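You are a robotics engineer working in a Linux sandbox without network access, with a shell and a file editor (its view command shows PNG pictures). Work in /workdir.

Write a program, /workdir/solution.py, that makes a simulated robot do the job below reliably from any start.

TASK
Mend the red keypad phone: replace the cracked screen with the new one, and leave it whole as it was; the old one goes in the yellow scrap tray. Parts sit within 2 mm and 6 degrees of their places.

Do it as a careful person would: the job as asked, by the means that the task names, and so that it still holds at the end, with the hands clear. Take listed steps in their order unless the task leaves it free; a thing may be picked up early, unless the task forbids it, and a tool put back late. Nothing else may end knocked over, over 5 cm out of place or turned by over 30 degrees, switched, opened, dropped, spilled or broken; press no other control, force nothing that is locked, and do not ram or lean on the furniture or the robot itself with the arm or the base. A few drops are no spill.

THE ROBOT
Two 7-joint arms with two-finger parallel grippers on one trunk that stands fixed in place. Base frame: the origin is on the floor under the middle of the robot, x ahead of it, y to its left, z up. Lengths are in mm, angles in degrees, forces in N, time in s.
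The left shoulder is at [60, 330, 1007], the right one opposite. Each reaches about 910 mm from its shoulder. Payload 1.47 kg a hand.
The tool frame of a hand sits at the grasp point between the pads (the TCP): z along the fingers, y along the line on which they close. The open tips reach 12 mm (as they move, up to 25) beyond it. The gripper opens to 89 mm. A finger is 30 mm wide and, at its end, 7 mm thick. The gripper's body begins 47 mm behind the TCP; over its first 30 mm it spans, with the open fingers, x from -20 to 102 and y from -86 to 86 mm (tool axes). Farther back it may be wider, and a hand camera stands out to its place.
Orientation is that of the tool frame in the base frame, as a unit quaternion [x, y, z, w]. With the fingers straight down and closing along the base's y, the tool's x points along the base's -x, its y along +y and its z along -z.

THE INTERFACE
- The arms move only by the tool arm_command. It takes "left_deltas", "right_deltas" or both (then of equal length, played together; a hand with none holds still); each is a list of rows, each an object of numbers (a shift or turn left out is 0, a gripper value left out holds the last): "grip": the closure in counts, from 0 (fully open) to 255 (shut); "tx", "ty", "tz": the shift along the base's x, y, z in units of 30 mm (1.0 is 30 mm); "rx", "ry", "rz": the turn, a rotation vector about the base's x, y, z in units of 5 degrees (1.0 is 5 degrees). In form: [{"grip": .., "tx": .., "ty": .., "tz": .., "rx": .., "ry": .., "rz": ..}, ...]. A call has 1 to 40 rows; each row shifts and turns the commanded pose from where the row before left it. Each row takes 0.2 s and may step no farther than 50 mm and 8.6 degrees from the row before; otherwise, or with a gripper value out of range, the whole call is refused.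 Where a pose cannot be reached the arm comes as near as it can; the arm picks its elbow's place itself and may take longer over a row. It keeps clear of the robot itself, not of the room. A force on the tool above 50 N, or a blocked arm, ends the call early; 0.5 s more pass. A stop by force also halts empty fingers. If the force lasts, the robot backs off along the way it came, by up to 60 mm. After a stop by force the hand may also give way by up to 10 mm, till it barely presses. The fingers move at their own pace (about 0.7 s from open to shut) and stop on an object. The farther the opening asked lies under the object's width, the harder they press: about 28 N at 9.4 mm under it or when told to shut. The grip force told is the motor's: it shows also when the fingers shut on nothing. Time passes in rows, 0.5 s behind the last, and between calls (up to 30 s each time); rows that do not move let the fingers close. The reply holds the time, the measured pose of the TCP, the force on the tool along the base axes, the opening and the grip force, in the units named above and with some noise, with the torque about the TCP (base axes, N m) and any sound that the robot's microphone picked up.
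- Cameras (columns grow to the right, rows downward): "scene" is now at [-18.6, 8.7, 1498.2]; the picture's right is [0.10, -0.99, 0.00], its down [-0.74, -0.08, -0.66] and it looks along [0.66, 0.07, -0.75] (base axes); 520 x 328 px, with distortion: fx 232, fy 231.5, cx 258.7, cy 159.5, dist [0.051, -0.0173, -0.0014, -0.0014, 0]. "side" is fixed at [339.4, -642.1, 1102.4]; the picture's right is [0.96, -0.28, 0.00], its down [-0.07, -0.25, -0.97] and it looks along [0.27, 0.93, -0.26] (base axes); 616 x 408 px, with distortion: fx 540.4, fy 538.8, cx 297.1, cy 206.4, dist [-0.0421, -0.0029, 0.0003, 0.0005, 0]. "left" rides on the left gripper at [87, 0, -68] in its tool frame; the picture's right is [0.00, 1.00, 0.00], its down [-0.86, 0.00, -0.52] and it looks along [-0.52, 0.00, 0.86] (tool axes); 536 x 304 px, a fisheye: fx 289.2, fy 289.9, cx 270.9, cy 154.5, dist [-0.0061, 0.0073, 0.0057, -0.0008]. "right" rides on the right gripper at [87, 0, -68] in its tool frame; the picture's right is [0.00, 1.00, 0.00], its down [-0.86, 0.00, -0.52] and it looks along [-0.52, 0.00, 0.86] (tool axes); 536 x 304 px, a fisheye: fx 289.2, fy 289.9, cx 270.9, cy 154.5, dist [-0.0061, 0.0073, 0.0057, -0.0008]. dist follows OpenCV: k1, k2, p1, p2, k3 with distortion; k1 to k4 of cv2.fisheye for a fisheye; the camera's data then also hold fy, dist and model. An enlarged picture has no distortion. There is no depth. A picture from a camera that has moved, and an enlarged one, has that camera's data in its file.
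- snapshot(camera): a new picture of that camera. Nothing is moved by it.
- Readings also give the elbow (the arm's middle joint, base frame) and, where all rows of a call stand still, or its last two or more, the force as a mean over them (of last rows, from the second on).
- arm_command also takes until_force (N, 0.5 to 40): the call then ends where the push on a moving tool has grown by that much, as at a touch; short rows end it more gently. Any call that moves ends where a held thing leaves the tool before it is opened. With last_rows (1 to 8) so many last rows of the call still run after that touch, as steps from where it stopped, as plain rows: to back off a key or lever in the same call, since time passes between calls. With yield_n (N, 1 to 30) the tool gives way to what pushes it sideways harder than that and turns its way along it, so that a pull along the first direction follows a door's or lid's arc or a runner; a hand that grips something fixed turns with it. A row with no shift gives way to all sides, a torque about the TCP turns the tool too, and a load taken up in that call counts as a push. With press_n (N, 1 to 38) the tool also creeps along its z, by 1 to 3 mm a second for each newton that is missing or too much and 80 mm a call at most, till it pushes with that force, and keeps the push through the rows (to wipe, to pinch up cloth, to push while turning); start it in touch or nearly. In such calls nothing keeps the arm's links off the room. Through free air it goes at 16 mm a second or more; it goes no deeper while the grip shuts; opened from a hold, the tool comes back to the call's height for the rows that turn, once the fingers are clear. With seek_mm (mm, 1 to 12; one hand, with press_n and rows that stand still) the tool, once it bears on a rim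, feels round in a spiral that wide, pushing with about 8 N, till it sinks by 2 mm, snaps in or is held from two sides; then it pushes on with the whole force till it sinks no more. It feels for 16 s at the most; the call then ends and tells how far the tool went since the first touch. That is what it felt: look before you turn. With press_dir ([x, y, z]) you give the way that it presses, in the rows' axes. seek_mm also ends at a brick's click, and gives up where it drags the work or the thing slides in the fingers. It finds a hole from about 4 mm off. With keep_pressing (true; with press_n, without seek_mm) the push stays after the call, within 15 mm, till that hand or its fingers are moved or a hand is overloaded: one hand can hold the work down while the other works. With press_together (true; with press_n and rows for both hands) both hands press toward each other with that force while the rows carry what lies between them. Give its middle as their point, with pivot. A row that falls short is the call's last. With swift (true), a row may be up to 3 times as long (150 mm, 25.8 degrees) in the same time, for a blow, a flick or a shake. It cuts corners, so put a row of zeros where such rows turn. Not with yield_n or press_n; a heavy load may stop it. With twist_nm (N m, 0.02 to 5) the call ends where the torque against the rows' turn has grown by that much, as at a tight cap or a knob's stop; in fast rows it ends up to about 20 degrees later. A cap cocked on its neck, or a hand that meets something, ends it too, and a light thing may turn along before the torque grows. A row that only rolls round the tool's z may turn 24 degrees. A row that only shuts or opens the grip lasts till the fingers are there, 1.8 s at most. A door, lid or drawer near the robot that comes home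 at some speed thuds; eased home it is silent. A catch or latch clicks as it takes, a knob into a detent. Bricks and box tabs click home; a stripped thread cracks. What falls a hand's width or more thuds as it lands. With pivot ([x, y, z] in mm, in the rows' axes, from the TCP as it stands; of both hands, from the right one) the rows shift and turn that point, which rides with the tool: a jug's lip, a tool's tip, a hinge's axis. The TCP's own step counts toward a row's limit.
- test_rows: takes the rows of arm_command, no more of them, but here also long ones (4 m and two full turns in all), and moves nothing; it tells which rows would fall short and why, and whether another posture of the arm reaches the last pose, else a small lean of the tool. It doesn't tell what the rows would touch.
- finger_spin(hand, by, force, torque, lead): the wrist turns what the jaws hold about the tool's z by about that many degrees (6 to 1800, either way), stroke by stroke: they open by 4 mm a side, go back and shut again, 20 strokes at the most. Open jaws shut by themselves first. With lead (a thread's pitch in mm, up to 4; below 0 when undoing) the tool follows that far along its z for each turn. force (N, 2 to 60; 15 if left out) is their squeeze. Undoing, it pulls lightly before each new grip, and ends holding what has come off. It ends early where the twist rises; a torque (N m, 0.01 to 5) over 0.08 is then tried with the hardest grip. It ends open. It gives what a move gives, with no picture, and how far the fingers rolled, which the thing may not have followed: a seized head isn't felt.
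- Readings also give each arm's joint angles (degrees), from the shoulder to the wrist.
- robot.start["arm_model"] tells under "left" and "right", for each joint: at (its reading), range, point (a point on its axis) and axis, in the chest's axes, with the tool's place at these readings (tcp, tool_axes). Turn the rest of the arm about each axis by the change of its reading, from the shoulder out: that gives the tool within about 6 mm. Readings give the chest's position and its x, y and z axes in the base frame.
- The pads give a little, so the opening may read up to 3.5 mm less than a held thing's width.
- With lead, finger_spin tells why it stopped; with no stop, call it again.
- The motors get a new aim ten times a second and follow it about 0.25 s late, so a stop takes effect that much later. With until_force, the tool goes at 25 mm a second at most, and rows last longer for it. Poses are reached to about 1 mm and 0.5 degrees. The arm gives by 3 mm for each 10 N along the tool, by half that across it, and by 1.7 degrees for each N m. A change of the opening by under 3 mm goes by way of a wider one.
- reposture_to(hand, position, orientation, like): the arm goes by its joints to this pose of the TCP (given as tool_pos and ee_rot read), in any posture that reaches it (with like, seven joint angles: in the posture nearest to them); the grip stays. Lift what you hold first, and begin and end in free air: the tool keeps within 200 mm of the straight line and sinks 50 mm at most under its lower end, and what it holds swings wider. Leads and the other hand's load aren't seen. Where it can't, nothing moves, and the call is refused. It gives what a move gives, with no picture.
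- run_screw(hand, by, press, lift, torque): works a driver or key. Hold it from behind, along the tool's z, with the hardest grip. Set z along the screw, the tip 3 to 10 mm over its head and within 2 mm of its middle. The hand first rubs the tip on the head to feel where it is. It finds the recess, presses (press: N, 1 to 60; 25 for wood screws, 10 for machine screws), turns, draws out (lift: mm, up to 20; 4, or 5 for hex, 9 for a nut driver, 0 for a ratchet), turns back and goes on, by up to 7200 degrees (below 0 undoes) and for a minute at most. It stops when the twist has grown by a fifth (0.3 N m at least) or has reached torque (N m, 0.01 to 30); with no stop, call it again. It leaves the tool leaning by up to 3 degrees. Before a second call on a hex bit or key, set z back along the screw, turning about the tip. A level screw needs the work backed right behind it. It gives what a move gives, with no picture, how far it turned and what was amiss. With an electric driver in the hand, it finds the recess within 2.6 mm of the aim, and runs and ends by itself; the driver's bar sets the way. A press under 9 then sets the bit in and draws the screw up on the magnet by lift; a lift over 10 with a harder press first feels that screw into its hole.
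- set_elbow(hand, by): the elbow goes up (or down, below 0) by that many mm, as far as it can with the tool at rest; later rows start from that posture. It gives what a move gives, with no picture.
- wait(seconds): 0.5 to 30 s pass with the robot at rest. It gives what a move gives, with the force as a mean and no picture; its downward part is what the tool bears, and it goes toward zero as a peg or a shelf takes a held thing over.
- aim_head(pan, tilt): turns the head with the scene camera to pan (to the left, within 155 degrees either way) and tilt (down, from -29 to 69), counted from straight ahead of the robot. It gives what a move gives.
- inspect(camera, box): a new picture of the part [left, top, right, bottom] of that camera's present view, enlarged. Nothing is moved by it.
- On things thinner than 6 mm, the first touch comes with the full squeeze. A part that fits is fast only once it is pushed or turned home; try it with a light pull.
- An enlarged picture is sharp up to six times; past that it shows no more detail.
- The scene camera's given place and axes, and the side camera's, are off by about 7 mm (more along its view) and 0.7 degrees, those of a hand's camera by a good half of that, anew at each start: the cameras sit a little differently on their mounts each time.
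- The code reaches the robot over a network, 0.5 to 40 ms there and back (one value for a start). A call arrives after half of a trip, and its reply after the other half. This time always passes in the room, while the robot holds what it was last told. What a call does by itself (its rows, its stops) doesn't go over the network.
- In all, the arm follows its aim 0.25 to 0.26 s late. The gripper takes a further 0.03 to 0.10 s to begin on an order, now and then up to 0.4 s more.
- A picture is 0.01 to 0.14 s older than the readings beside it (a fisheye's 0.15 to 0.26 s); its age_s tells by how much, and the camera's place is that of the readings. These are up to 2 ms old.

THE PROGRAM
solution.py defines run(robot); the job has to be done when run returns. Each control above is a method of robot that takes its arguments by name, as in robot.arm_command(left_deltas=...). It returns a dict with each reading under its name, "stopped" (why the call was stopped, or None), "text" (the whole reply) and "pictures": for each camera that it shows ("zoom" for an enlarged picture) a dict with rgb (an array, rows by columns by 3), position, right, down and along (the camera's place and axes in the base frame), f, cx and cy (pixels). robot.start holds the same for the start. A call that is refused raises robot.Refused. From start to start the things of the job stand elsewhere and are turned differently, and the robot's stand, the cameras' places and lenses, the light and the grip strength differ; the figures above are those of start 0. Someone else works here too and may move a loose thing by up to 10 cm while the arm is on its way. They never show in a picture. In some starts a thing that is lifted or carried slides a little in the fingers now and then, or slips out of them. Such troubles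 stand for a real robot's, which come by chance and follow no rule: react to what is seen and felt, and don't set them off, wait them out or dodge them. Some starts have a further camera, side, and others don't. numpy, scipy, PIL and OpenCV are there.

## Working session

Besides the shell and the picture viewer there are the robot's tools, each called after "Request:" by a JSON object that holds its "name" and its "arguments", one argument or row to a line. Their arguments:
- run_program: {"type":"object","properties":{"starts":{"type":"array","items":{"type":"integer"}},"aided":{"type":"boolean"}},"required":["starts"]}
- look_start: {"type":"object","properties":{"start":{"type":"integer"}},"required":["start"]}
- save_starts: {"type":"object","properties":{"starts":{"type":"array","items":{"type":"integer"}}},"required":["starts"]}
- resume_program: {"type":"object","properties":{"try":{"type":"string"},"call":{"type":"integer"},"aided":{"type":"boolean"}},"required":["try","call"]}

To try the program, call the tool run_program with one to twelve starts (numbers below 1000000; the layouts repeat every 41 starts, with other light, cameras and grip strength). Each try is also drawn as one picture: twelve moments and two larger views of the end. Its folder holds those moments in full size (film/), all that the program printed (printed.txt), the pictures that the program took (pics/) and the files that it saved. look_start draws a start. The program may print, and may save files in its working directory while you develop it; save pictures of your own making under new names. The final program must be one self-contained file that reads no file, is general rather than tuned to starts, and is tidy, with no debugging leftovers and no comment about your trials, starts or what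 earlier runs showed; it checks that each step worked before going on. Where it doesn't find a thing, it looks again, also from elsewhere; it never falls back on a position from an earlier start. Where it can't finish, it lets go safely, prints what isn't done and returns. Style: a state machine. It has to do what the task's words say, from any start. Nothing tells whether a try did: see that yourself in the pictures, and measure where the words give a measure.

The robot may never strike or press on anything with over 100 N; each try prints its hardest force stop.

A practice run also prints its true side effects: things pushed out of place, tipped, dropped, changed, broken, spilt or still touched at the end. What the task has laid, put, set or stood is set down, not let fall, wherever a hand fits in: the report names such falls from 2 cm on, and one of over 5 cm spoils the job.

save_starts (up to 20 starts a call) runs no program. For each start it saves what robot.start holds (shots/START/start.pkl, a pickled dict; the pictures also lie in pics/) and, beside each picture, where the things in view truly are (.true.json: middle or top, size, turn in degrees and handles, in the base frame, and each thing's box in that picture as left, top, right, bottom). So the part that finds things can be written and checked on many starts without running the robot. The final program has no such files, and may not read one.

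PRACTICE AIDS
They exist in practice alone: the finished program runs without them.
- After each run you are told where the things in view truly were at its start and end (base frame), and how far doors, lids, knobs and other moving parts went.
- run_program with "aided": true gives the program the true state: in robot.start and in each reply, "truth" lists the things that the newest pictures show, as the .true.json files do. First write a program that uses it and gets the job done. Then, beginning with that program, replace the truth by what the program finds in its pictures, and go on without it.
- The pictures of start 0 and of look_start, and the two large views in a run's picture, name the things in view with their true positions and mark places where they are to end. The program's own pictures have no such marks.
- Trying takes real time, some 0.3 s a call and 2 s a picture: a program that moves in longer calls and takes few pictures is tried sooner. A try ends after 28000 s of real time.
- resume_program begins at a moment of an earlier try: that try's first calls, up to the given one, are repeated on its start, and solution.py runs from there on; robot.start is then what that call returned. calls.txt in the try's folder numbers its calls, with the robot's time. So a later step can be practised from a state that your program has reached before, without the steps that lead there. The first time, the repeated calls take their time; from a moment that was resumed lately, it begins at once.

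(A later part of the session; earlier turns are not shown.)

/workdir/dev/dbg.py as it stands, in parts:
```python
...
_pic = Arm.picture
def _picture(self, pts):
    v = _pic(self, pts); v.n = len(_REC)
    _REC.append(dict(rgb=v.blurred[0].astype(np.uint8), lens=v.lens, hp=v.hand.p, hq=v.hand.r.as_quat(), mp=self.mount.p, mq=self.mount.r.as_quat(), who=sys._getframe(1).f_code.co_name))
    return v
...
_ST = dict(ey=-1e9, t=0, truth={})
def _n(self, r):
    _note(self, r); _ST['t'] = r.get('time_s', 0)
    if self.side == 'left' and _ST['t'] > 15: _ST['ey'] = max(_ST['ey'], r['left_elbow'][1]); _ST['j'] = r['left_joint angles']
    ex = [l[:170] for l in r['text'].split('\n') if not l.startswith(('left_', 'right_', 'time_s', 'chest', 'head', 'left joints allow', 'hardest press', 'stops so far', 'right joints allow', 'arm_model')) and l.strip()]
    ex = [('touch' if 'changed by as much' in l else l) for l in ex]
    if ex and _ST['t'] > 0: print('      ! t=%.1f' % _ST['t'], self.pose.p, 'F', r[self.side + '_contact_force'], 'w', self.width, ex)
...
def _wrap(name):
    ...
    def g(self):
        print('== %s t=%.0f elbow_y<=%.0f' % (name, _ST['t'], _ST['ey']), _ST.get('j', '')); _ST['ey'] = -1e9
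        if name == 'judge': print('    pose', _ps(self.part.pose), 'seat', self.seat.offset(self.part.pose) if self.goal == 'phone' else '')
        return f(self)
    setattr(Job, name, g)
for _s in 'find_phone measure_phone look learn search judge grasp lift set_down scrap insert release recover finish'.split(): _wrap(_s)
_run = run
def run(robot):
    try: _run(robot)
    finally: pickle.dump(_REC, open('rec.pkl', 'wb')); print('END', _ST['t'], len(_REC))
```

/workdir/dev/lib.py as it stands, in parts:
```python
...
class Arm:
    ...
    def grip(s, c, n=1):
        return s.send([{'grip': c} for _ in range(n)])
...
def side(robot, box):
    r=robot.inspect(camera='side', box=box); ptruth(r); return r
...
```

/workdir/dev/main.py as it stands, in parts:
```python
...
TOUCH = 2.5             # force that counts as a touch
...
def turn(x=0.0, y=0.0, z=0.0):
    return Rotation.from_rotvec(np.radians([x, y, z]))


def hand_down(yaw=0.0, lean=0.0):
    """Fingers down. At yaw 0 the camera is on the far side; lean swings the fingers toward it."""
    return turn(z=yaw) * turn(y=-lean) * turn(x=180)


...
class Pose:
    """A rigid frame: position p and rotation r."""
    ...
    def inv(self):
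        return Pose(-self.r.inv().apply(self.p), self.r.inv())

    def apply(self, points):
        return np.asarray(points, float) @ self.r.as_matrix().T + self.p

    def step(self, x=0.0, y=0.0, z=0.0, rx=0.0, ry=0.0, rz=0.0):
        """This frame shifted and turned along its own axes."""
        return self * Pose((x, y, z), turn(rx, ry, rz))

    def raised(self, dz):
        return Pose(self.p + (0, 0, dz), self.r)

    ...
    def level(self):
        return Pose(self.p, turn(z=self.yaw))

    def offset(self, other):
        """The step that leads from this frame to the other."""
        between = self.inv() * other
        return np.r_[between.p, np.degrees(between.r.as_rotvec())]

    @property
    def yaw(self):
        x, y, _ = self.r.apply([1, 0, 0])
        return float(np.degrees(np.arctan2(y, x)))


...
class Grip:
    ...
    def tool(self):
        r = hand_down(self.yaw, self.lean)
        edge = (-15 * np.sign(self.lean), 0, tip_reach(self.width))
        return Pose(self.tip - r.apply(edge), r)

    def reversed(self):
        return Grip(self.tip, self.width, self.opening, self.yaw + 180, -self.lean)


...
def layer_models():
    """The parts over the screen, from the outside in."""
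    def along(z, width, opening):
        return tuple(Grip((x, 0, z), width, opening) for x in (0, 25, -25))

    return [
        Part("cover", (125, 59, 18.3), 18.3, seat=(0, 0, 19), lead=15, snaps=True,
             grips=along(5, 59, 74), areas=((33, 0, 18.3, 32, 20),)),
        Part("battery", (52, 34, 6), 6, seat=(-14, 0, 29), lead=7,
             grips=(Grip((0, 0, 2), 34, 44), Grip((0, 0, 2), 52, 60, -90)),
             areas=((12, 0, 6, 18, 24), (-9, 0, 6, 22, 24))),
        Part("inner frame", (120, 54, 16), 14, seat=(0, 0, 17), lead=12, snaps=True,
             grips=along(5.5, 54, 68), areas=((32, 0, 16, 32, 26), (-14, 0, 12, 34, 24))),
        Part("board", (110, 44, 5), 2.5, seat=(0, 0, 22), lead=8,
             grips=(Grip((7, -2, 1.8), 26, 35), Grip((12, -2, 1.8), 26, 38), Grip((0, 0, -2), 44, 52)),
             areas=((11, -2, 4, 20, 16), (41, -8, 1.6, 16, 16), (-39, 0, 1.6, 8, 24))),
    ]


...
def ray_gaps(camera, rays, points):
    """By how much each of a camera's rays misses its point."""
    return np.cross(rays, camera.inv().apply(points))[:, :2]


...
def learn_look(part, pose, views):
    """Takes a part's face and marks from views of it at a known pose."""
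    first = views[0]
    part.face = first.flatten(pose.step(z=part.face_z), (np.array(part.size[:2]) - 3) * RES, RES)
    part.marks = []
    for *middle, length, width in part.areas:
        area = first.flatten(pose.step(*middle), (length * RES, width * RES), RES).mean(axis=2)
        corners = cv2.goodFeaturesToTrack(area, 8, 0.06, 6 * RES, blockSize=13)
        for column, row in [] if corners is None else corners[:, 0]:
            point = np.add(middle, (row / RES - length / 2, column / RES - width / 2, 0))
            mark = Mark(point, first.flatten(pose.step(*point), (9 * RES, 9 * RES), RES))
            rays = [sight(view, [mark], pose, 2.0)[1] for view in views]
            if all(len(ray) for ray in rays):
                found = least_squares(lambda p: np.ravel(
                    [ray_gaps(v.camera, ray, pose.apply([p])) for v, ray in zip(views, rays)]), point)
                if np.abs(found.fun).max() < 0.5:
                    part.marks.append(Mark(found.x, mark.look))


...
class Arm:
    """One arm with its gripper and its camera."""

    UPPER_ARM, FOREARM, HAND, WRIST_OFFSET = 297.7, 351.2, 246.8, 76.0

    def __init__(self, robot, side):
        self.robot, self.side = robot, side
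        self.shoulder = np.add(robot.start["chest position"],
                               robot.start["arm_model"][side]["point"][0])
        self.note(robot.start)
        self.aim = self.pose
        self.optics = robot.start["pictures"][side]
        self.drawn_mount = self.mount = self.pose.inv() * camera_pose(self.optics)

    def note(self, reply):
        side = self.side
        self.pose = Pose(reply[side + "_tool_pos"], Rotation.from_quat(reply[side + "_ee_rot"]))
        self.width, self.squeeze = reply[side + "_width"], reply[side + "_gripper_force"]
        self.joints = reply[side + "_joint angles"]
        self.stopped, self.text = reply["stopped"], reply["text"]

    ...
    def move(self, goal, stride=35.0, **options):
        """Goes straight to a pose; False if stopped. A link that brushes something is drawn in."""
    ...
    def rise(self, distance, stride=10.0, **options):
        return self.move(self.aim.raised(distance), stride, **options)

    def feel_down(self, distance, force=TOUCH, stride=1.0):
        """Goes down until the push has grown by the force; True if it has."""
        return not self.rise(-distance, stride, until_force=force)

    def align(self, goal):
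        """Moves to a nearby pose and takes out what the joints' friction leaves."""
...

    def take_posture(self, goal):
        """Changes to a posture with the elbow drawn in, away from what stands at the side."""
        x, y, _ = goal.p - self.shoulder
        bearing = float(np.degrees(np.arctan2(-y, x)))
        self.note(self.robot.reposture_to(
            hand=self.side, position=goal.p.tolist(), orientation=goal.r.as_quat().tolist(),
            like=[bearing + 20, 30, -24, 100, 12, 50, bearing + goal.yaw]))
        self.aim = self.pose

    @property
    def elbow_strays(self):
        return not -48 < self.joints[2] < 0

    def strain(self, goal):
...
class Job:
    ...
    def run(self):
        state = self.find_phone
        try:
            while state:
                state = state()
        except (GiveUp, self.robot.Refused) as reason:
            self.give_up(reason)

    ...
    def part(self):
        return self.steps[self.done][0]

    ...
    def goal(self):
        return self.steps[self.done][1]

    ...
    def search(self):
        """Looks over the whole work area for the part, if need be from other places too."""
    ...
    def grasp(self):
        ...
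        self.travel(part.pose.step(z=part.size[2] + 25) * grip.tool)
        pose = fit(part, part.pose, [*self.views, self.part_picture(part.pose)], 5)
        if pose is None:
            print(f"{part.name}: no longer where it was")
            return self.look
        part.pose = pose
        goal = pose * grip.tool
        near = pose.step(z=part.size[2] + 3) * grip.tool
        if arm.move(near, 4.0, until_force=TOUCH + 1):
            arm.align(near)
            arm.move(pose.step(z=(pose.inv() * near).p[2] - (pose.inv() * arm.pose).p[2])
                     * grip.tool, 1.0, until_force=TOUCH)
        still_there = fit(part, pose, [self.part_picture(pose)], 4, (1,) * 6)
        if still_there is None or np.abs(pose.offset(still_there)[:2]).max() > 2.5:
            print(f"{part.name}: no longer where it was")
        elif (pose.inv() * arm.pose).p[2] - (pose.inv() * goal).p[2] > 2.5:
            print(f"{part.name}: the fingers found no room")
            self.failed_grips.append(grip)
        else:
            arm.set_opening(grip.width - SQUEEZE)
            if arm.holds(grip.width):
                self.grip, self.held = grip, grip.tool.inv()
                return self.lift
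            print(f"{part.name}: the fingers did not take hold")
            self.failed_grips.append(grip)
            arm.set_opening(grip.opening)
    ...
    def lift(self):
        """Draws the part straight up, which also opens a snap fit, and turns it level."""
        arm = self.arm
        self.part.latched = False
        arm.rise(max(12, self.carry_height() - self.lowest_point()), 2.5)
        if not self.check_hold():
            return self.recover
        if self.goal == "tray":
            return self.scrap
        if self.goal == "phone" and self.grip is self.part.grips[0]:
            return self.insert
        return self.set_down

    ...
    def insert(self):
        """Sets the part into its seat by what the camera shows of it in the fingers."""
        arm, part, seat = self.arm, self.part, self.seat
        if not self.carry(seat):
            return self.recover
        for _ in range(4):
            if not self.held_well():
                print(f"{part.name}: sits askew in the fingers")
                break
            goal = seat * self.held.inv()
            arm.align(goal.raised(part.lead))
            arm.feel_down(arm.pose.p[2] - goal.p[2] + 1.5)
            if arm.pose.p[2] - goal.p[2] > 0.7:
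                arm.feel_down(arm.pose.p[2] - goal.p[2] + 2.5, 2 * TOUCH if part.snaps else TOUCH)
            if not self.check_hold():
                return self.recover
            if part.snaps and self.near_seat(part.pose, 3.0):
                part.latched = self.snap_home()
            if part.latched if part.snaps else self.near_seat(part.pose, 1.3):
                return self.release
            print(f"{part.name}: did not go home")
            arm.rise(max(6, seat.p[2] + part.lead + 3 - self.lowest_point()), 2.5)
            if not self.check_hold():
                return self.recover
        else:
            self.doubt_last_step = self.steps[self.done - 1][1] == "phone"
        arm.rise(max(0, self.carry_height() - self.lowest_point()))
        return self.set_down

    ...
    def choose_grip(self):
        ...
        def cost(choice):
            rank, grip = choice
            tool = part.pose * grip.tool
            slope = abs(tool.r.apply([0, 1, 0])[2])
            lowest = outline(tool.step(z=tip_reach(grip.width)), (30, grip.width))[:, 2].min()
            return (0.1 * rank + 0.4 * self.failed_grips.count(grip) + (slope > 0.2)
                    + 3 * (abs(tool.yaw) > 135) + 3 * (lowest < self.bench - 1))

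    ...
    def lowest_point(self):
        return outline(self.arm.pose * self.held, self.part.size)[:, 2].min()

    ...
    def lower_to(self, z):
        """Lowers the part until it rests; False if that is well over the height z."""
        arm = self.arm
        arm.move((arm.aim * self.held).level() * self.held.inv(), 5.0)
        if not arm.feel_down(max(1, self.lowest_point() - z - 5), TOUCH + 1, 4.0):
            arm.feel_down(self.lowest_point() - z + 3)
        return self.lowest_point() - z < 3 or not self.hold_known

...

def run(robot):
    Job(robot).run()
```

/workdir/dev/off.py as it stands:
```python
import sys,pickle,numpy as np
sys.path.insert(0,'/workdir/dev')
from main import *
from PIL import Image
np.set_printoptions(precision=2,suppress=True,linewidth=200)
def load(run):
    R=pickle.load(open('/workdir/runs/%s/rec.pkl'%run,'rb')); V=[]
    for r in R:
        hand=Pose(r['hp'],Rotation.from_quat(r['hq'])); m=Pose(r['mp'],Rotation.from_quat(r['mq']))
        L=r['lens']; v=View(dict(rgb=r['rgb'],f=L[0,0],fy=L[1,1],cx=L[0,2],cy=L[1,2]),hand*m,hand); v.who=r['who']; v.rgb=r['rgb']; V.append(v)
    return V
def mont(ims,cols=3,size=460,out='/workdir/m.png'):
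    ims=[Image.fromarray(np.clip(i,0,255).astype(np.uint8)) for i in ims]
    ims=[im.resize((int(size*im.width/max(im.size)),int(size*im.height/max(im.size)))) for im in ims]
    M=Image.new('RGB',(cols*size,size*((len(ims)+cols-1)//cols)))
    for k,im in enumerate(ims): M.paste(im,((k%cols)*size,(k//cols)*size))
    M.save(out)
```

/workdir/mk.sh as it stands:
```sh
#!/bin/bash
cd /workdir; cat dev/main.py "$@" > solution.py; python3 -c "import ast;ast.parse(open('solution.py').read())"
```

View /workdir/m.png

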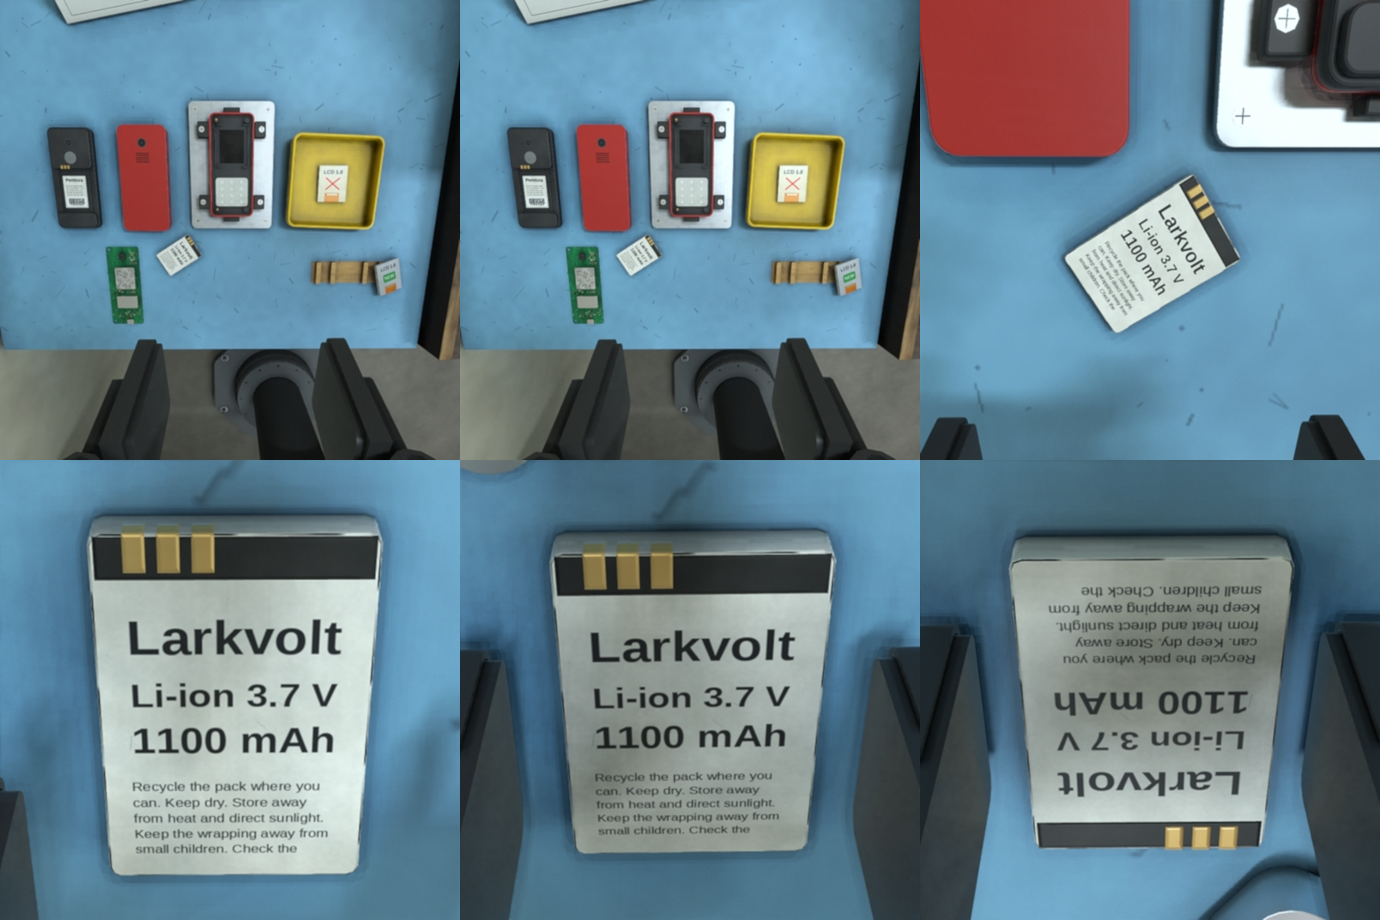

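```bash
cd /workdir; python3 - <<'E'
s=open('dev/main.py').read()
def rep(a,b,n=1):
    global s
    assert s.count(a)==n,(s.count(a),a)
    s=s.replace(a,b)
# marks keep to the height of their area
rep('''                found = least_squares(lambda p: np.ravel(
                    [ray_gaps(v.camera, ray, pose.apply([p])) for v, ray in zip(views, rays)]), point)
                if np.abs(found.fun).max() < 0.5:''','''                found = least_squares(lambda p: np.append(
                    [ray_gaps(v.camera, ray, pose.apply([p])) for v, ray in zip(views, rays)],
                    p[2] - middle[2]), point)
                if np.abs(found.fun).max() < 0.6:''')
rep("areas=((11, -2, 4, 20, 16),","areas=((11, -2, 4.9, 20, 16),")
# touches
rep('''    def feel_down(self, distance, force=TOUCH, stride=1.0):
        """Goes down until the push has grown by the force; True if it has."""
        return not self.rise(-distance, stride, until_force=force)
''','''    def feel(self, goal, force=TOUCH, stride=1.0):
        """Goes on till the push has grown by the force twice in one place; True if it has."""
        for attempt in range(8):
            before = self.pose.p
            if self.move(goal, stride, until_force=force):
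                return False
            if attempt and np.linalg.norm(self.pose.p - before) < 1.0:
                break
        return True

    def feel_down(self, distance, force=TOUCH, stride=1.0):
        return self.feel(self.aim.raised(-distance), force, stride)
''')
rep('''        if arm.move(near, 4.0, until_force=TOUCH + 1):
            arm.align(near)
            arm.move(pose.step(z=(pose.inv() * near).p[2] - (pose.inv() * arm.pose).p[2])
                     * grip.tool, 1.0, until_force=TOUCH)
''','''        if not arm.feel(near, TOUCH + 1, 4.0):
            arm.align(near)
            arm.feel(pose.step(z=(pose.inv() * near).p[2] - (pose.inv() * arm.pose).p[2]) * grip.tool)
''')
rep("            arm.feel_down(self.lowest_point() - z + 3)","            arm.feel_down(self.lowest_point() - z + 5)")
rep('''            arm.feel_down(arm.pose.p[2] - goal.p[2] + 1.5)
            if arm.pose.p[2] - goal.p[2] > 0.7:
                arm.feel_down(arm.pose.p[2] - goal.p[2] + 2.5, 2 * TOUCH if part.snaps else TOUCH)
''','''            arm.feel_down(arm.pose.p[2] - goal.p[2] + 4)
''')
# grips
rep("self.failed_grips.append(grip)","self.failed_grips.append(grip.place)",2)
rep("self.failed_grips.count(grip)","self.failed_grips.count(grip.place)")
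rep('''    def reversed(self):''','''    @property
    def place(self):
        return self.tip, self.width

    def reversed(self):''')
rep('''        self.part.latched = False
''','''        self.part.latched = False
        self.failed_grips = []
''')
# posture
rep('''        self.shoulder = np.add(robot.start["chest position"],
                               robot.start["arm_model"][side]["point"][0])
''','''        self.model = robot.start["arm_model"][side]
        self.chest = Pose(robot.start["chest position"],
                          Rotation.from_matrix(np.transpose(robot.start["chest axes"])))
        self.shoulder = self.chest.apply(self.model["point"][0])
''')
rep('''    def take_posture(self, goal):
        """Changes to a posture with the elbow drawn in, away from what stands at the side."""
        x, y, _ = goal.p - self.shoulder
        bearing = float(np.degrees(np.arctan2(-y, x)))
        self.note(self.robot.reposture_to(
            hand=self.side, position=goal.p.tolist(), orientation=goal.r.as_quat().tolist(),
            like=[bearing + 20, 30, -24, 100, 12, 50, bearing + goal.yaw]))
        self.aim = self.pose

    @property
    def elbow_strays(self):
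        return not -48 < self.joints[2] < 0
''','''    def tool_at(self, joints):
        """Where these joint angles put the tool."""
        model, pose = self.model, self.chest
        for angle, at, point, axis in zip(joints, model["at"], model["point"], model["axis"]):
            r = turn(*np.multiply(axis, angle - at))
            pose = pose * Pose(point - r.apply(point), r)
        return pose * Pose(model["tcp"], Rotation.from_matrix(np.transpose(model["tool_axes"])))

    def take_posture(self, goal):
        """Changes to a posture with the elbow drawn in, away from what stands at the side."""
        x, y, _ = goal.p - self.shoulder
        bearing = np.degrees(np.arctan2(-y, x))
        joints = least_squares(
            lambda q: np.append(goal.offset(self.tool_at(q)), q[2] - self.ELBOW_IN),
            [bearing + 20, 30, self.ELBOW_IN, 100, 12, 50, bearing + goal.yaw]).x
        self.note(self.robot.reposture_to(hand=self.side, position=goal.p.tolist(),
                                          orientation=goal.r.as_quat().tolist(), like=joints.tolist()))
        self.aim = self.pose

    @property
    def elbow_strays(self):
        return abs(self.joints[2] - self.ELBOW_IN) > 28
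''')
rep('''297.7, 351.2, 246.8, 76.0
''','''297.7, 351.2, 246.8, 76.0
    ELBOW_IN = -22.0    # angle of the third joint
''')
open('dev/main.py','w').write(s)
d=open('dev/dbg.py').read()
d=d.replace("    if self.side == 'left' and _ST['t'] > 15:","    for t in r.get('truth') or []:\n        if isinstance(t, dict) and 'centre' in t: _ST['truth'][t['name']] = t\n    if self.side == 'left' and _ST['t'] > 15:")
d=d.replace("    v = _pic(self, pts); v.n = len(_REC)\n","    v = _pic(self, pts); v.n = len(_REC)\n")
d=d.replace("        return f(self)\n","""        if name == 'judge':
            for k, t in _ST['truth'].items():
                if k.endswith(self.part.name): print('    truth', k, t['centre'], t.get('yaw'), t.get('tilt'))
        return f(self)
""")
d=d.replace("""def run(robot):
    try: _run(robot)""","""def run(robot):
    _ins = robot.inspect
    def ins(**k):
        r = _ins(**k)
        for t in r.get('truth') or []:
            if isinstance(t, dict) and 'centre' in t: _ST['truth'][t['name']] = t
        return r
    try: robot.inspect = ins
    except Exception as e: print('no wrap', e)
    t0 = time.time()
    try: _run(robot)""").replace("print('END', _ST['t'], len(_REC))","print('END', _ST['t'], len(_REC), 'real', round(time.time() - t0), 'cpu', round(time.process_time()))")
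open('dev/dbg.py','w').write(d)
E
python3 - <<'E'
import sys,pickle,time; sys.path.insert(0,'/workdir/dev')
from off import *
s=pickle.load(open('/workdir/shots/0/start.pkl','rb'))
class R:
    start=s
    def reposture_to(self,**k): print(np.round(k['like'],1)); return s
a=Arm(R(),'left')
p=a.tool_at([33.4, 53.1, -28.1, 73.8, 26.2, 58.9, 1.6]); print(p.p,p.yaw)
for g in (Pose((700,160,800),hand_down()),Pose((723,200,860),hand_down(-90,15)),Pose((450,300,860),hand_down(0,0)),Pose((600,160,1110),hand_down(0,16)),Pose((560,-50,860),hand_down(120,0))):
    t=time.time(); a.take_posture(g); print(time.time()-t)
E
./mk.sh dev/dbg.py
```

```text
[699.38 159.62 785.06] 0.0264693074924411
[ 29.3  50.8 -22.   72.8  19.6  60.    4.9]
0.06742000579833984
[ 19.8  48.2 -22.   67.8  33.8  68.6 -98.4]
0.0663442611694336
[ 26.4  -5.9 -22.  142.3  -3.2  43.2   6.9]
0.06328034400939941
[ 40.1   5.5 -22.   92.2  -3.2  67.5  19.3]
0.06046485900878906
[ 53.5  38.5 -22.   83.2  15.4  61.3 148.4]
0.05240941047668457
```

Request:
{"name": "run_program", "arguments": {
  "starts": [0,5,12],
  "aided": true
}}

```text
start 0: the program ran to its end; ended at 602 s after 551 calls; force stops 0; side effects: none; picture: runs/023_start0/film.png
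truly, at the start (base frame, mm): new screen middle [560.0, -54.0, 749.0], turned -73.0 degrees; red front shell middle [700.0, 160.0, 760.0], turned -90.0 degrees; red battery cover middle [700.0, 160.0, 768.0], turned -90.0 degrees; yellow scrap tray top [681.0, 33.0, 744.0], turned 88.0 degrees; kitchen scale middle [600.0, -250.0, 787.0], turned -90.0 degrees; kitchen scale tare button middle [514.0, -305.0, 797.0], slid to -0.0 (shut 0.0, open 2.0); yellow scrap tray middle [681.0, 33.0, 752.0], turned 88.0 degrees
truly, at the end (base frame, mm): new screen middle [722.0, 160.0, 759.0], turned -90.0 degrees; red front shell middle [700.0, 160.0, 760.0], turned -90.0 degrees; red battery cover middle [700.0, 160.0, 768.0], turned -90.0 degrees; cracked screen middle [682.0, 30.0, 746.0], turned -90.0 degrees; yellow scrap tray top [682.0, 32.0, 744.0], turned 88.0 degrees; yellow scrap tray middle [682.0, 32.0, 752.0], turned 88.0 degrees; kitchen scale tare button middle [514.0, -305.0, 797.0], slid to -0.0 (shut 0.0, open 2.0); phone leaflet middle [985.0, 157.0, 873.0], turned -80.0 degrees; kitchen scale middle [600.0, -250.0, 787.0], turned -90.0 degrees; second left small parts cabinet drawer middle [804.0, -230.0, 953.0], slid to 0.0 (shut 0.0, open 125.0); third left small parts cabinet drawer middle [804.0, -230.0, 880.0], slid to 0.0 (shut 0.0, open 125.0); second second small parts cabinet drawer middle [901.0, -230.0, 953.0], slid to 0.0 (shut 0.0, open 125.0)
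truly, parts that move: kitchen scale tare button slides from 0 (shut) to 2 (open) mm: -0 at the start, -0 to -0 on the way, -0 at the end; top left drawer slides from 0 (shut) to 280 (open) mm: 0 at the start, 0 to 0 on the way, 0 at the end; lower left drawer slides from 0 (shut) to 280 (open) mm: 0 at the start, 0 to 0 on the way, 0 at the end; second left small parts cabinet drawer slides from 0 (shut) to 125 (open) mm: 0 at the start, 0 to 0 on the way, 0 at the end; third left small parts cabinet drawer slides from 0 (shut) to 125 (open) mm: 0 at the start, 0 to 0 on the way, 0 at the end; second second small parts cabinet drawer slides from 0 (shut) to 125 (open) mm: 0 at the start, 0 to 0 on the way, 0 at the end
    aligned [-0.31 -0.6   0.05  0.07  0.02  0.05]
    fit grasp 1 [100] [684.56 266.27 740.1 ] r[-0.13 -0.1   0.11] d [ 0.16  0.11  0.05  0.05 -0.   -0.05]
== lift t=561 elbow_y<=272 [17.4, 45.4, -14.9, 86.6, 14.1, 49.7, -2.3]
    fit check_hold 1 [101] [684.86 266.34 782.45] r[-0.11 -0.13  0.12] d [ 0.5   0.    0.35  0.02 -0.22  0.  ]
    hold [-0.4  -0.01  0.35 -0.02 -0.22  0.  ] w 58.9 gf 25.2 seat [-14.68 106.5   23.55  -0.11  -0.13  -0.05]
== insert t=566 elbow_y<=268 [19.0, 41.7, -17.3, 85.8, 14.2, 54.5, -2.4]
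    fit check_hold 1 [102] [699.91 159.54 781.91] r[-0.07 -0.21  0.13] d [ 0.05 -0.01 -0.04  0.02 -0.09  0.02]
    hold [-0.41 -0.03  0.31 -0.04 -0.31  0.02] w 58.9 gf 25.1 seat [ 0.04 -0.35 23.   -0.08 -0.21 -0.04]
    aligned [-0.05 -0.19 -0.    0.04  0.2   0.04]
      ! t=577.0 [699.3 159.9 784.7] F [0.8, -0.6, -1.6] w 58.9 ['heard: snap', 'touch']
      ! t=578.1 [699.3 159.9 784.7] F [-0.1, 0.7, -0.8] w 58.9 ['touch']
    feel 19.0 F2.5 went 15.2 True
    fit check_hold 1 [103] [699.7  159.81 758.68] r[0.07 0.03 0.2 ] d [-0.08  0.01 -0.03  0.01 -0.04  0.03]
    hold [-0.32 -0.02  0.28 -0.05 -0.35  0.05] w 58.9 gf 25.6 seat [-0.16 -0.07 -0.22  0.07  0.03  0.03]
      ! t=581.8 [699.4 159.8 784.7] F [-0.7, 0.8, -1.3] w 58.9 ['touch']
      ! t=584.3 [699.4 159.9 784.7] F [-0.5, -1.2, 0.3] w 58.9 ['touch']
    feel 12.0 F14.0 went 0.0 True
      ! t=585.6 [699.4 159.9 784.7] F [-0.4, -0.8, 0.2] w 58.9 ['touch']
      ! t=588.5 [699.4 159.9 784.7] F [-0.3, -1.1, 0.9] w 58.9 ['touch']
      ! t=590.8 [699.4 159.9 784.7] F [-0.5, -0.8, 1.0] w 58.9 ['touch']
    feel 6.0 F7.0 went 0.0 True
== release t=591 elbow_y<=237 [24.3, 51.0, -14.2, 73.1, 13.2, 57.8, 8.2]
== look t=593 elbow_y<=238 [24.3, 50.0, -14.3, 72.7, 12.9, 59.1, 8.4]
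    scan locate cover 0.96 [699.87 159.24 753.9 ] r[0.   0.   0.16]
    scan locate cover 0.96 [699.85 159.2  753.9 ] r[0.   0.   0.16]
    fit locate 1 [104] [700.15 159.81 758.33] r[-0.68 -0.38  0.26] d [ 0.3   0.61  4.42 -0.68 -0.38  0.1 ]
    fit locate 2 [104, 105] [699.91 159.94 758.34] r[-0.19 -0.05  0.21] d [-0.24  0.13  0.02  0.49  0.33 -0.06]
== judge t=599 elbow_y<=255 [33.6, 33.1, -16.7, 91.1, 7.4, 47.6, 15.9]
    pose [699.91 159.94 758.34] r[-0.19 -0.05  0.21] seat [ 0.05  0.06 -0.56 -0.19 -0.05  0.03]
    truth red battery cover [700.0, 160.0, 768.0] -90.0 0
cover: in the phone
== finish t=599 elbow_y<=-1000000000 [33.6, 33.1, -16.7, 91.1, 7.4, 47.6, 15.9]
the phone is mended
END 602.3 106 real 946 cpu 46

start 5: the program ran to its end; ended at 527 s after 505 calls; force stops 0; side effects: none; picture: runs/023_start5/film.png
truly, at the start (base frame, mm): new screen middle [391.0, 103.0, 742.0], turned -98.0 degrees; red front shell middle [550.0, 160.0, 760.0], turned -90.0 degrees; red battery cover middle [550.0, 160.0, 768.0], turned -90.0 degrees; yellow scrap tray top [557.0, 18.0, 744.0], turned -164.0 degrees; kitchen scale middle [450.0, -250.0, 787.0], turned -90.0 degrees; yellow scrap tray middle [557.0, 18.0, 752.0], turned -164.0 degrees; kitchen scale tare button middle [364.0, -305.0, 797.0], slid to -0.0 (shut 0.0, open 2.0); phone leaflet middle [786.0, 131.0, 873.0], turned -82.0 degrees
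truly, at the end (base frame, mm): new screen middle [573.0, 160.0, 759.0], turned -90.0 degrees; red front shell middle [550.0, 160.0, 760.0], turned -90.0 degrees; red battery cover middle [550.0, 160.0, 768.0], turned -90.0 degrees; cracked screen middle [557.0, 16.0, 746.0], turned -90.0 degrees; yellow scrap tray top [557.0, 18.0, 744.0], turned -164.0 degrees; top left small parts cabinet drawer middle [654.0, -230.0, 1026.0], slid to 0.0 (shut 0.0, open 125.0); kitchen scale tare button middle [364.0, -305.0, 797.0], slid to -0.0 (shut 0.0, open 2.0); phone leaflet middle [786.0, 131.0, 873.0], turned -82.0 degrees; second left small parts cabinet drawer middle [654.0, -230.0, 953.0], slid to 0.0 (shut 0.0, open 125.0); kitchen scale middle [450.0, -250.0, 787.0], turned -90.0 degrees; yellow scrap tray middle [557.0, 18.0, 752.0], turned -164.0 degrees; third left small parts cabinet drawer middle [654.0, -230.0, 880.0], slid to 0.0 (shut 0.0, open 125.0); top second small parts cabinet drawer middle [751.0, -230.0, 1026.0], slid to 0.0 (shut 0.0, open 125.0); second second small parts cabinet drawer middle [751.0, -230.0, 953.0], slid to 0.0 (shut 0.0, open 125.0); bottom left small parts cabinet drawer middle [654.0, -230.0, 807.0], slid to 0.0 (shut 0.0, open 125.0); third second small parts cabinet drawer middle [751.0, -230.0, 880.0], slid to 0.0 (shut 0.0, open 125.0)
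truly, parts that move: kitchen scale tare button slides from 0 (shut) to 2 (open) mm: -0 at the start, -0 to -0 on the way, -0 at the end; top left drawer slides from 0 (shut) to 280 (open) mm: 0 at the start, 0 to 0 on the way, 0 at the end; top left small parts cabinet drawer slides from 0 (shut) to 125 (open) mm: 0 at the start, 0 to 0 on the way, 0 at the end; second left small parts cabinet drawer slides from 0 (shut) to 125 (open) mm: 0 at the start, 0 to 0 on the way, 0 at the end; third left small parts cabinet drawer slides from 0 (shut) to 125 (open) mm: 0 at the start, 0 to 0 on the way, 0 at the end; top second small parts cabinet drawer slides from 0 (shut) to 125 (open) mm: 0 at the start, 0 to 0 on the way, 0 at the end; second second small parts cabinet drawer slides from 0 (shut) to 125 (open) mm: 0 at the start, 0 to 0 on the way, 0 at the end; bottom left small parts cabinet drawer slides from 0 (shut) to 125 (open) mm: 0 at the start, 0 to 0 on the way, 0 at the end
  0.02]
    aligned [-0.43  0.03 -0.    0.03 -0.17 -0.02]
    fit grasp 1 [96] [535.57 266.18 739.97] r[-0.01  0.01  0.23] d [-0.   -0.01  0.17 -0.09 -0.05  0.02]
== lift t=489 elbow_y<=297 [28.0, 22.9, -20.1, 125.8, 13.9, 33.6, -2.2]
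    fit check_hold 1 [97] [534.75 265.64 782.93] r[0.03 0.07 0.27] d [-0.4   0.1   0.32 -0.05 -0.05  0.04]
    hold [ 0.42  0.13  0.33  0.05 -0.05  0.04] w 58.6 gf 25.3 seat [-15.2  105.72  24.06   0.03   0.07   0.12]
== insert t=494 elbow_y<=281 [29.5, 17.0, -22.0, 125.4, 9.9, 39.4, 0.8]
    fit check_hold 1 [98] [550.15 159.84 782.74] r[-0.    0.09 -0.15] d [-0.01  0.    0.02 -0.02  0.05 -0.01]
    hold [ 0.41  0.14  0.34  0.08 -0.    0.03] w 58.6 gf 24.6 seat [-0.06 -0.12 23.88 -0.    0.09 -0.3 ]
    aligned [ 0.28 -0.08 -0.68 -0.08 -0.11  0.23]
      ! t=503.4 [550.3 159.8 784.5] F [-0.2, 0.2, -2.1] w 58.6 ['heard: snap', 'touch']
      ! t=504.6 [550.3 159.9 784.5] F [-0.7, 0.6, 0.0] w 58.6 ['touch']
    feel 19.7 F2.5 went 16.0 True
    fit check_hold 1 [99] [549.7  160.07 758.51] r[ 0.06  0.23 -0.03] d [-0.19 -0.01 -0.04 -0.02  0.22  0.  ]
    hold [0.5  0.14 0.3  0.09 0.22 0.04] w 58.6 gf 25.2 seat [-0.51  0.11 -0.36  0.06  0.23 -0.17]
      ! t=507.8 [550.3 159.9 784.5] F [0.9, 0.4, 0.5] w 58.6 ['touch']
      ! t=509.9 [550.3 159.9 784.5] F [1.1, 0.1, 1.0] w 58.6 ['touch']
    feel 12.0 F14.0 went 0.0 True
      ! t=511.4 [550.3 159.9 784.5] F [0.4, 0.2, -1.2] w 58.6 ['touch']
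      ! t=513.5 [550.3 159.9 784.5] F [1.1, 0.3, 0.4] w 58.6 ['touch']
      ! t=515.2 [550.3 159.9 784.5] F [0.4, 0.5, 0.3] w 58.6 ['touch']
    feel 6.0 F7.0 went 0.0 True
== release t=515 elbow_y<=249 [34.8, 25.6, -16.2, 116.7, 10.9, 39.2, 11.5]
== look t=517 elbow_y<=249 [34.9, 24.1, -16.6, 116.5, 10.2, 40.8, 11.8]
    scan locate cover 0.97 [549.57 159.07 753.87] r[ 0.    0.   -0.08]
    scan locate cover 0.97 [550.4  160.44 759.87] r[ 0.    0.   -0.08]
    fit locate 1 [100] [550.34 160.24 758.73] r[-0.04 -0.34 -0.06] d [-0.05 -0.2  -1.13 -0.04 -0.34  0.02]
    fit locate 2 [100, 101] [550.19 160.01 757.96] r[-0.09 -0.13 -0.06] d [-0.16 -0.23 -0.77 -0.06  0.21 -0.  ]
== judge t=524 elbow_y<=300 [41.6, 7.7, -16.4, 126.4, -3.2, 37.0, 28.2]
    pose [550.19 160.01 757.96] r[-0.09 -0.13 -0.06] seat [-0.03  0.06 -0.91 -0.09 -0.13 -0.21]
    truth red battery cover [550.0, 160.0, 768.0] -90.0 0
cover: in the phone
== finish t=524 elbow_y<=-1000000000 [41.6, 7.7, -16.4, 126.4, -3.2, 37.0, 28.2]
the phone is mended
END 527.3 102 real 837 cpu 41

start 12: the program ran to its end; ended at 581 s after 538 calls; force stops 0; side effects: none; picture: runs/023_start12/film.png
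truly, at the start (base frame, mm): new screen middle [676.0, 29.0, 742.0], turned -91.0 degrees; red front shell middle [750.0, 260.0, 760.0], turned -90.0 degrees; red battery cover middle [750.0, 260.0, 768.0], turned -90.0 degrees; yellow scrap tray top [739.0, 151.0, 744.0], turned 91.0 degrees; kitchen scale tare button middle [564.0, -205.0, 797.0], slid to -0.0 (shut 0.0, open 2.0); kitchen scale middle [650.0, -150.0, 787.0], turned -90.0 degrees; top left drawer middle [625.0, -216.0, 649.0], slid to 0.0 (shut 0.0, open 280.0); second left small parts cabinet drawer middle [855.0, -130.0, 953.0], slid to 0.0 (shut 0.0, open 125.0); top left small parts cabinet drawer middle [855.0, -130.0, 1026.0], slid to 0.0 (shut 0.0, open 125.0); third left small parts cabinet drawer middle [855.0, -130.0, 880.0], slid to 0.0 (shut 0.0, open 125.0); yellow scrap tray middle [739.0, 151.0, 752.0], turned 91.0 degrees; bottom left small parts cabinet drawer middle [855.0, -130.0, 807.0], slid to 0.0 (shut 0.0, open 125.0)
truly, at the end (base frame, mm): new screen middle [773.0, 260.0, 759.0], turned -90.0 degrees; red front shell middle [750.0, 260.0, 760.0], turned -90.0 degrees; red battery cover middle [750.0, 260.0, 768.0], turned -90.0 degrees; cracked screen middle [740.0, 148.0, 746.0], turned -90.0 degrees; yellow scrap tray top [739.0, 151.0, 744.0], turned 91.0 degrees; yellow scrap tray middle [739.0, 151.0, 752.0], turned 91.0 degrees; phone leaflet middle [987.0, 323.0, 873.0], turned -84.0 degrees; kitchen scale tare button middle [564.0, -205.0, 797.0], slid to -0.0 (shut 0.0, open 2.0); top left small parts cabinet drawer middle [855.0, -130.0, 1026.0], slid to 0.0 (shut 0.0, open 125.0); second left small parts cabinet drawer middle [855.0, -130.0, 953.0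], slid to 0.0 (shut 0.0, open 125.0); third left small parts cabinet drawer middle [855.0, -130.0, 880.0], slid to 0.0 (shut 0.0, open 125.0); top second small parts cabinet drawer middle [952.0, -130.0, 1026.0], slid to 0.0 (shut 0.0, open 125.0); kitchen scale middle [650.0, -150.0, 787.0], turned -90.0 degrees
truly, parts that move: kitchen scale tare button slides from 0 (shut) to 2 (open) mm: -0 at the start, -0 to -0 on the way, -0 at the end; top left drawer slides from 0 (shut) to 280 (open) mm: 0 at the start, 0 to 0 on the way, 0 at the end; second left small parts cabinet drawer slides from 0 (shut) to 125 (open) mm: 0 at the start, 0 to 0 on the way, 0 at the end; top left small parts cabinet drawer slides from 0 (shut) to 125 (open) mm: 0 at the start, 0 to 0 on the way, 0 at the end; third left small parts cabinet drawer slides from 0 (shut) to 125 (open) mm: 0 at the start, 0 to 0 on the way, 0 at the end; bottom left small parts cabinet drawer slides from 0 (shut) to 125 (open) mm: 0 at the start, 0 to 0 on the way, 0 at the end; second second small parts cabinet drawer slides from 0 (shut) to 125 (open) mm: 0 at the start, 0 to 0 on the way, 0 at the end; third second small parts cabinet drawer slides from 0 (shut) to 125 (open) mm: 0 at the start, 0 to 0 on the way, 0 at the end
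3]
    aligned [-0.48  0.69  0.43  0.05 -0.07 -0.06]
    fit grasp 1 [100] [735.01 367.94 740.23] r[ 0.19 -0.44  0.13] d [ 0.09 -0.39 -0.21  0.01 -0.03 -0.03]
== lift t=537 elbow_y<=317 [6.2, 55.6, -15.1, 68.1, 14.5, 57.8, -10.1]
    fit check_hold 1 [101] [735.35 367.6  782.28] r[ 0.23 -0.38  0.15] d [ 0.02 -0.09 -0.32  0.03 -0.1  -0.04]
    hold [ 0.02 -0.1  -0.32 -0.03 -0.1  -0.04] w 58.9 gf 20.4 seat [-14.5  107.53  22.98   0.23  -0.38   0.04]
== insert t=542 elbow_y<=317 [6.4, 52.1, -15.5, 67.2, 13.6, 62.1, -9.5]
    fit check_hold 1 [102] [750.38 260.02 781.12] r[0.08 0.07 0.17] d [-0.1  -0.01 -0.06  0.    0.09 -0.01]
    hold [ 0.08 -0.11 -0.38 -0.03 -0.01 -0.05] w 58.9 gf 19.9 seat [ 0.32 -0.08 21.82  0.08  0.07  0.05]
    aligned [-0.75  0.22  0.28 -0.32  0.01  0.39]
      ! t=554.1 [750.  260.  785.6] F [-3.4, 0.3, 0.6] w 58.9 ['heard: snap', 'touch']
      ! t=554.9 [749.9 260.  785.6] F [-0.4, 0.3, 0.2] w 58.9 ['touch']
    feel 18.7 F2.5 went 15.1 True
    fit check_hold 1 [103] [749.99 259.98 758.94] r[ 0.19 -0.47  0.28] d [ 0.12  0.    0.02 -0.   -0.15  0.01]
    hold [ 0.03 -0.11 -0.36 -0.02 -0.16 -0.04] w 58.9 gf 18.9 seat [-0.08 -0.12 -0.36  0.19 -0.47  0.17]
      ! t=558.4 [749.9 260.  785.6] F [-0.5, 0.9, 1.6] w 58.9 ['touch']
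      ! t=561.0 [749.9 260.  785.6] F [0.3, 0.6, 0.5] w 58.9 ['touch']
    feel 12.0 F14.0 went 0.0 True
      ! t=562.1 [749.9 260.  785.6] F [-0.4, -0.6, 0.1] w 58.9 ['touch']
      ! t=564.7 [749.9 260.  785.6] F [-0.4, -0.4, -0.4] w 58.9 ['touch']
      ! t=567.5 [749.9 260.  785.6] F [-0.3, -0.7, 1.1] w 58.9 ['touch']
    feel 6.0 F7.0 went 0.0 True
== release t=568 elbow_y<=284 [13.0, 58.7, -13.2, 58.7, 12.4, 63.6, 0.8]
== look t=570 elbow_y<=280 [13.0, 57.7, -13.3, 58.6, 12.2, 64.7, 0.9]
    scan locate cover 1.00 [749.94 260.09 758.94] r[0.   0.   0.31]
    scan locate cover 1.00 [749.88 260.1  758.94] r[0.   0.   0.31]
    fit locate 1 [104] [750.08 259.98 759.53] r[-0.19 -0.36  0.29] d [ 0.2  -0.12  0.6  -0.19 -0.36 -0.01]
    fit locate 2 [104, 105] [750.   260.16 758.99] r[-0.09  0.    0.32] d [-0.09  0.18 -0.54  0.1   0.36  0.03]
== judge t=577 elbow_y<=290 [14.8, 35.2, -15.1, 87.5, 10.9, 48.8, -3.9]
    pose [750.   260.16 758.99] r[-0.09  0.    0.32] seat [-0.07  0.05 -0.31 -0.09  0.    0.21]
    truth red battery cover [750.0, 260.0, 768.0] -90.0 0
cover: in the phone
== finish t=577 elbow_y<=-1000000000 [14.8, 35.2, -15.1, 87.5, 10.9, 48.8, -3.9]
the phone is mended
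END 580.5 106 real 909 cpu 45
```

```bash
cd /workdir; cat > summ.py <<'E'
import sys,re,glob
for d in sorted(x for a in sys.argv[1:] for x in glob.glob('runs/%s*'%a)):
    L=open(d+'/printed.txt').read().split('\n'); print('#####',d)
    ey=max([int(m) for l in L for m in re.findall(r'elbow_y<=(\d+)',l)] or [0]); st=''; out=[]
    for i,l in enumerate(L):
        if l.startswith('=='): st=' '.join(l.split()[1:3])
        elif not l.startswith(' ') and l.strip():
            out.append(l if re.search('in the (phone|tray)$|on the bench$',l) is None else '+'+l.split(':')[0].split()[-1])
        elif 'None' in l and 'fit' in l: out.append('[%s %s]'%(st,l.strip()))
        elif '!' in l and re.search('leant|reach|blocked|force',l): out.append('[%s %s]'%(st,l.strip()[:200]))
        elif l.strip().startswith('hold'):
            v=[float(x) for x in re.findall(r'-?\d+\.?\d*',l.split(']')[0])]
            if max(map(abs,v))>1.5: out.append('[%s hold %s]'%(st,v))
        elif l.strip().startswith('learnt'): out.append('m'+re.search(r' (\d+) \[',l).group(1))
        elif l.strip().startswith('can_reach False'): out.append('[%s %s]'%(st,l.strip()[:120]))
    print('elbow',ey,'postures',sum('posture' in l for l in L),'|',' | '.join(out))
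E
python3 summ.py 023; grep -h "posture" runs/023*/printed.txt
```

```text
##### runs/023_start0
elbow 320 postures 3 | phone found at [699.9 159.9 739.9] | m5 | +cover | m14 | +battery | m15 | +frame | m12 | +board | m8 | +screen | +screen | +board | +frame | +battery | cover: slipped out of the fingers | +cover | the phone is mended | END 602.3 106 real 946 cpu 46
##### runs/023_start12
elbow 349 postures 1 | phone found at [750.1 260.1 740.3] | m5 | +cover | m14 | +battery | m13 | +frame | m12 | board: the fingers did not take hold | +board | m8 | +screen | +screen | +board | +frame | +battery | +cover | the phone is mended | END 580.5 106 real 909 cpu 45
##### runs/023_start5
elbow 360 postures 4 | phone found at [550.2 160.  739.9] | m5 | +cover | m14 | +battery | m13 | +frame | m13 | +board | m8 | +screen | +screen | +board | +frame | +battery | +cover | the phone is mended | END 527.3 102 real 837 cpu 41
    posture [24.6, -5.7, -0.3, 113.0, -0.1, 72.9, -155.6] -> [32.5, 22.0, -19.2, 94.8, 5.5, 54.9, 12.3]
    posture [0.3, 40.5, 8.9, 75.7, 10.7, 62.6, -87.4] -> [19.2, 42.0, -19.1, 74.1, 30.1, 67.3, -97.5]
    posture [73.3, 8.0, -57.6, 91.2, 2.3, 69.1, 16.5] -> [40.4, 4.8, -21.4, 91.0, -3.9, 69.7, 20.3]
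    posture [75.2, -19.0, -53.7, 117.1, -15.8, 75.2, -152.7] -> [22.7, 36.1, -22.3, 74.3, 13.5, 62.2, 0.1]
    posture [-65.7, -48.8, 64.8, 115.2, 42.8, 90.5, 169.3] -> [38.4, 4.6, -20.0, 115.9, -0.1, 54.0, 18.6]
    posture [6.5, 18.8, 7.7, 112.6, 16.9, 46.3, -87.5] -> [31.5, 19.7, -19.3, 112.5, 28.2, 49.0, -95.1]
    posture [72.6, 9.0, -58.5, 86.3, 7.2, 86.9, 14.1] -> [41.0, 5.7, -22.7, 86.2, 1.4, 86.5, 18.3]
    posture [62.2, -7.3, -55.1, 138.9, -5.5, 57.1, 11.6] -> [30.1, -4.5, -23.2, 138.8, -0.5, 57.2, 7.7]
```

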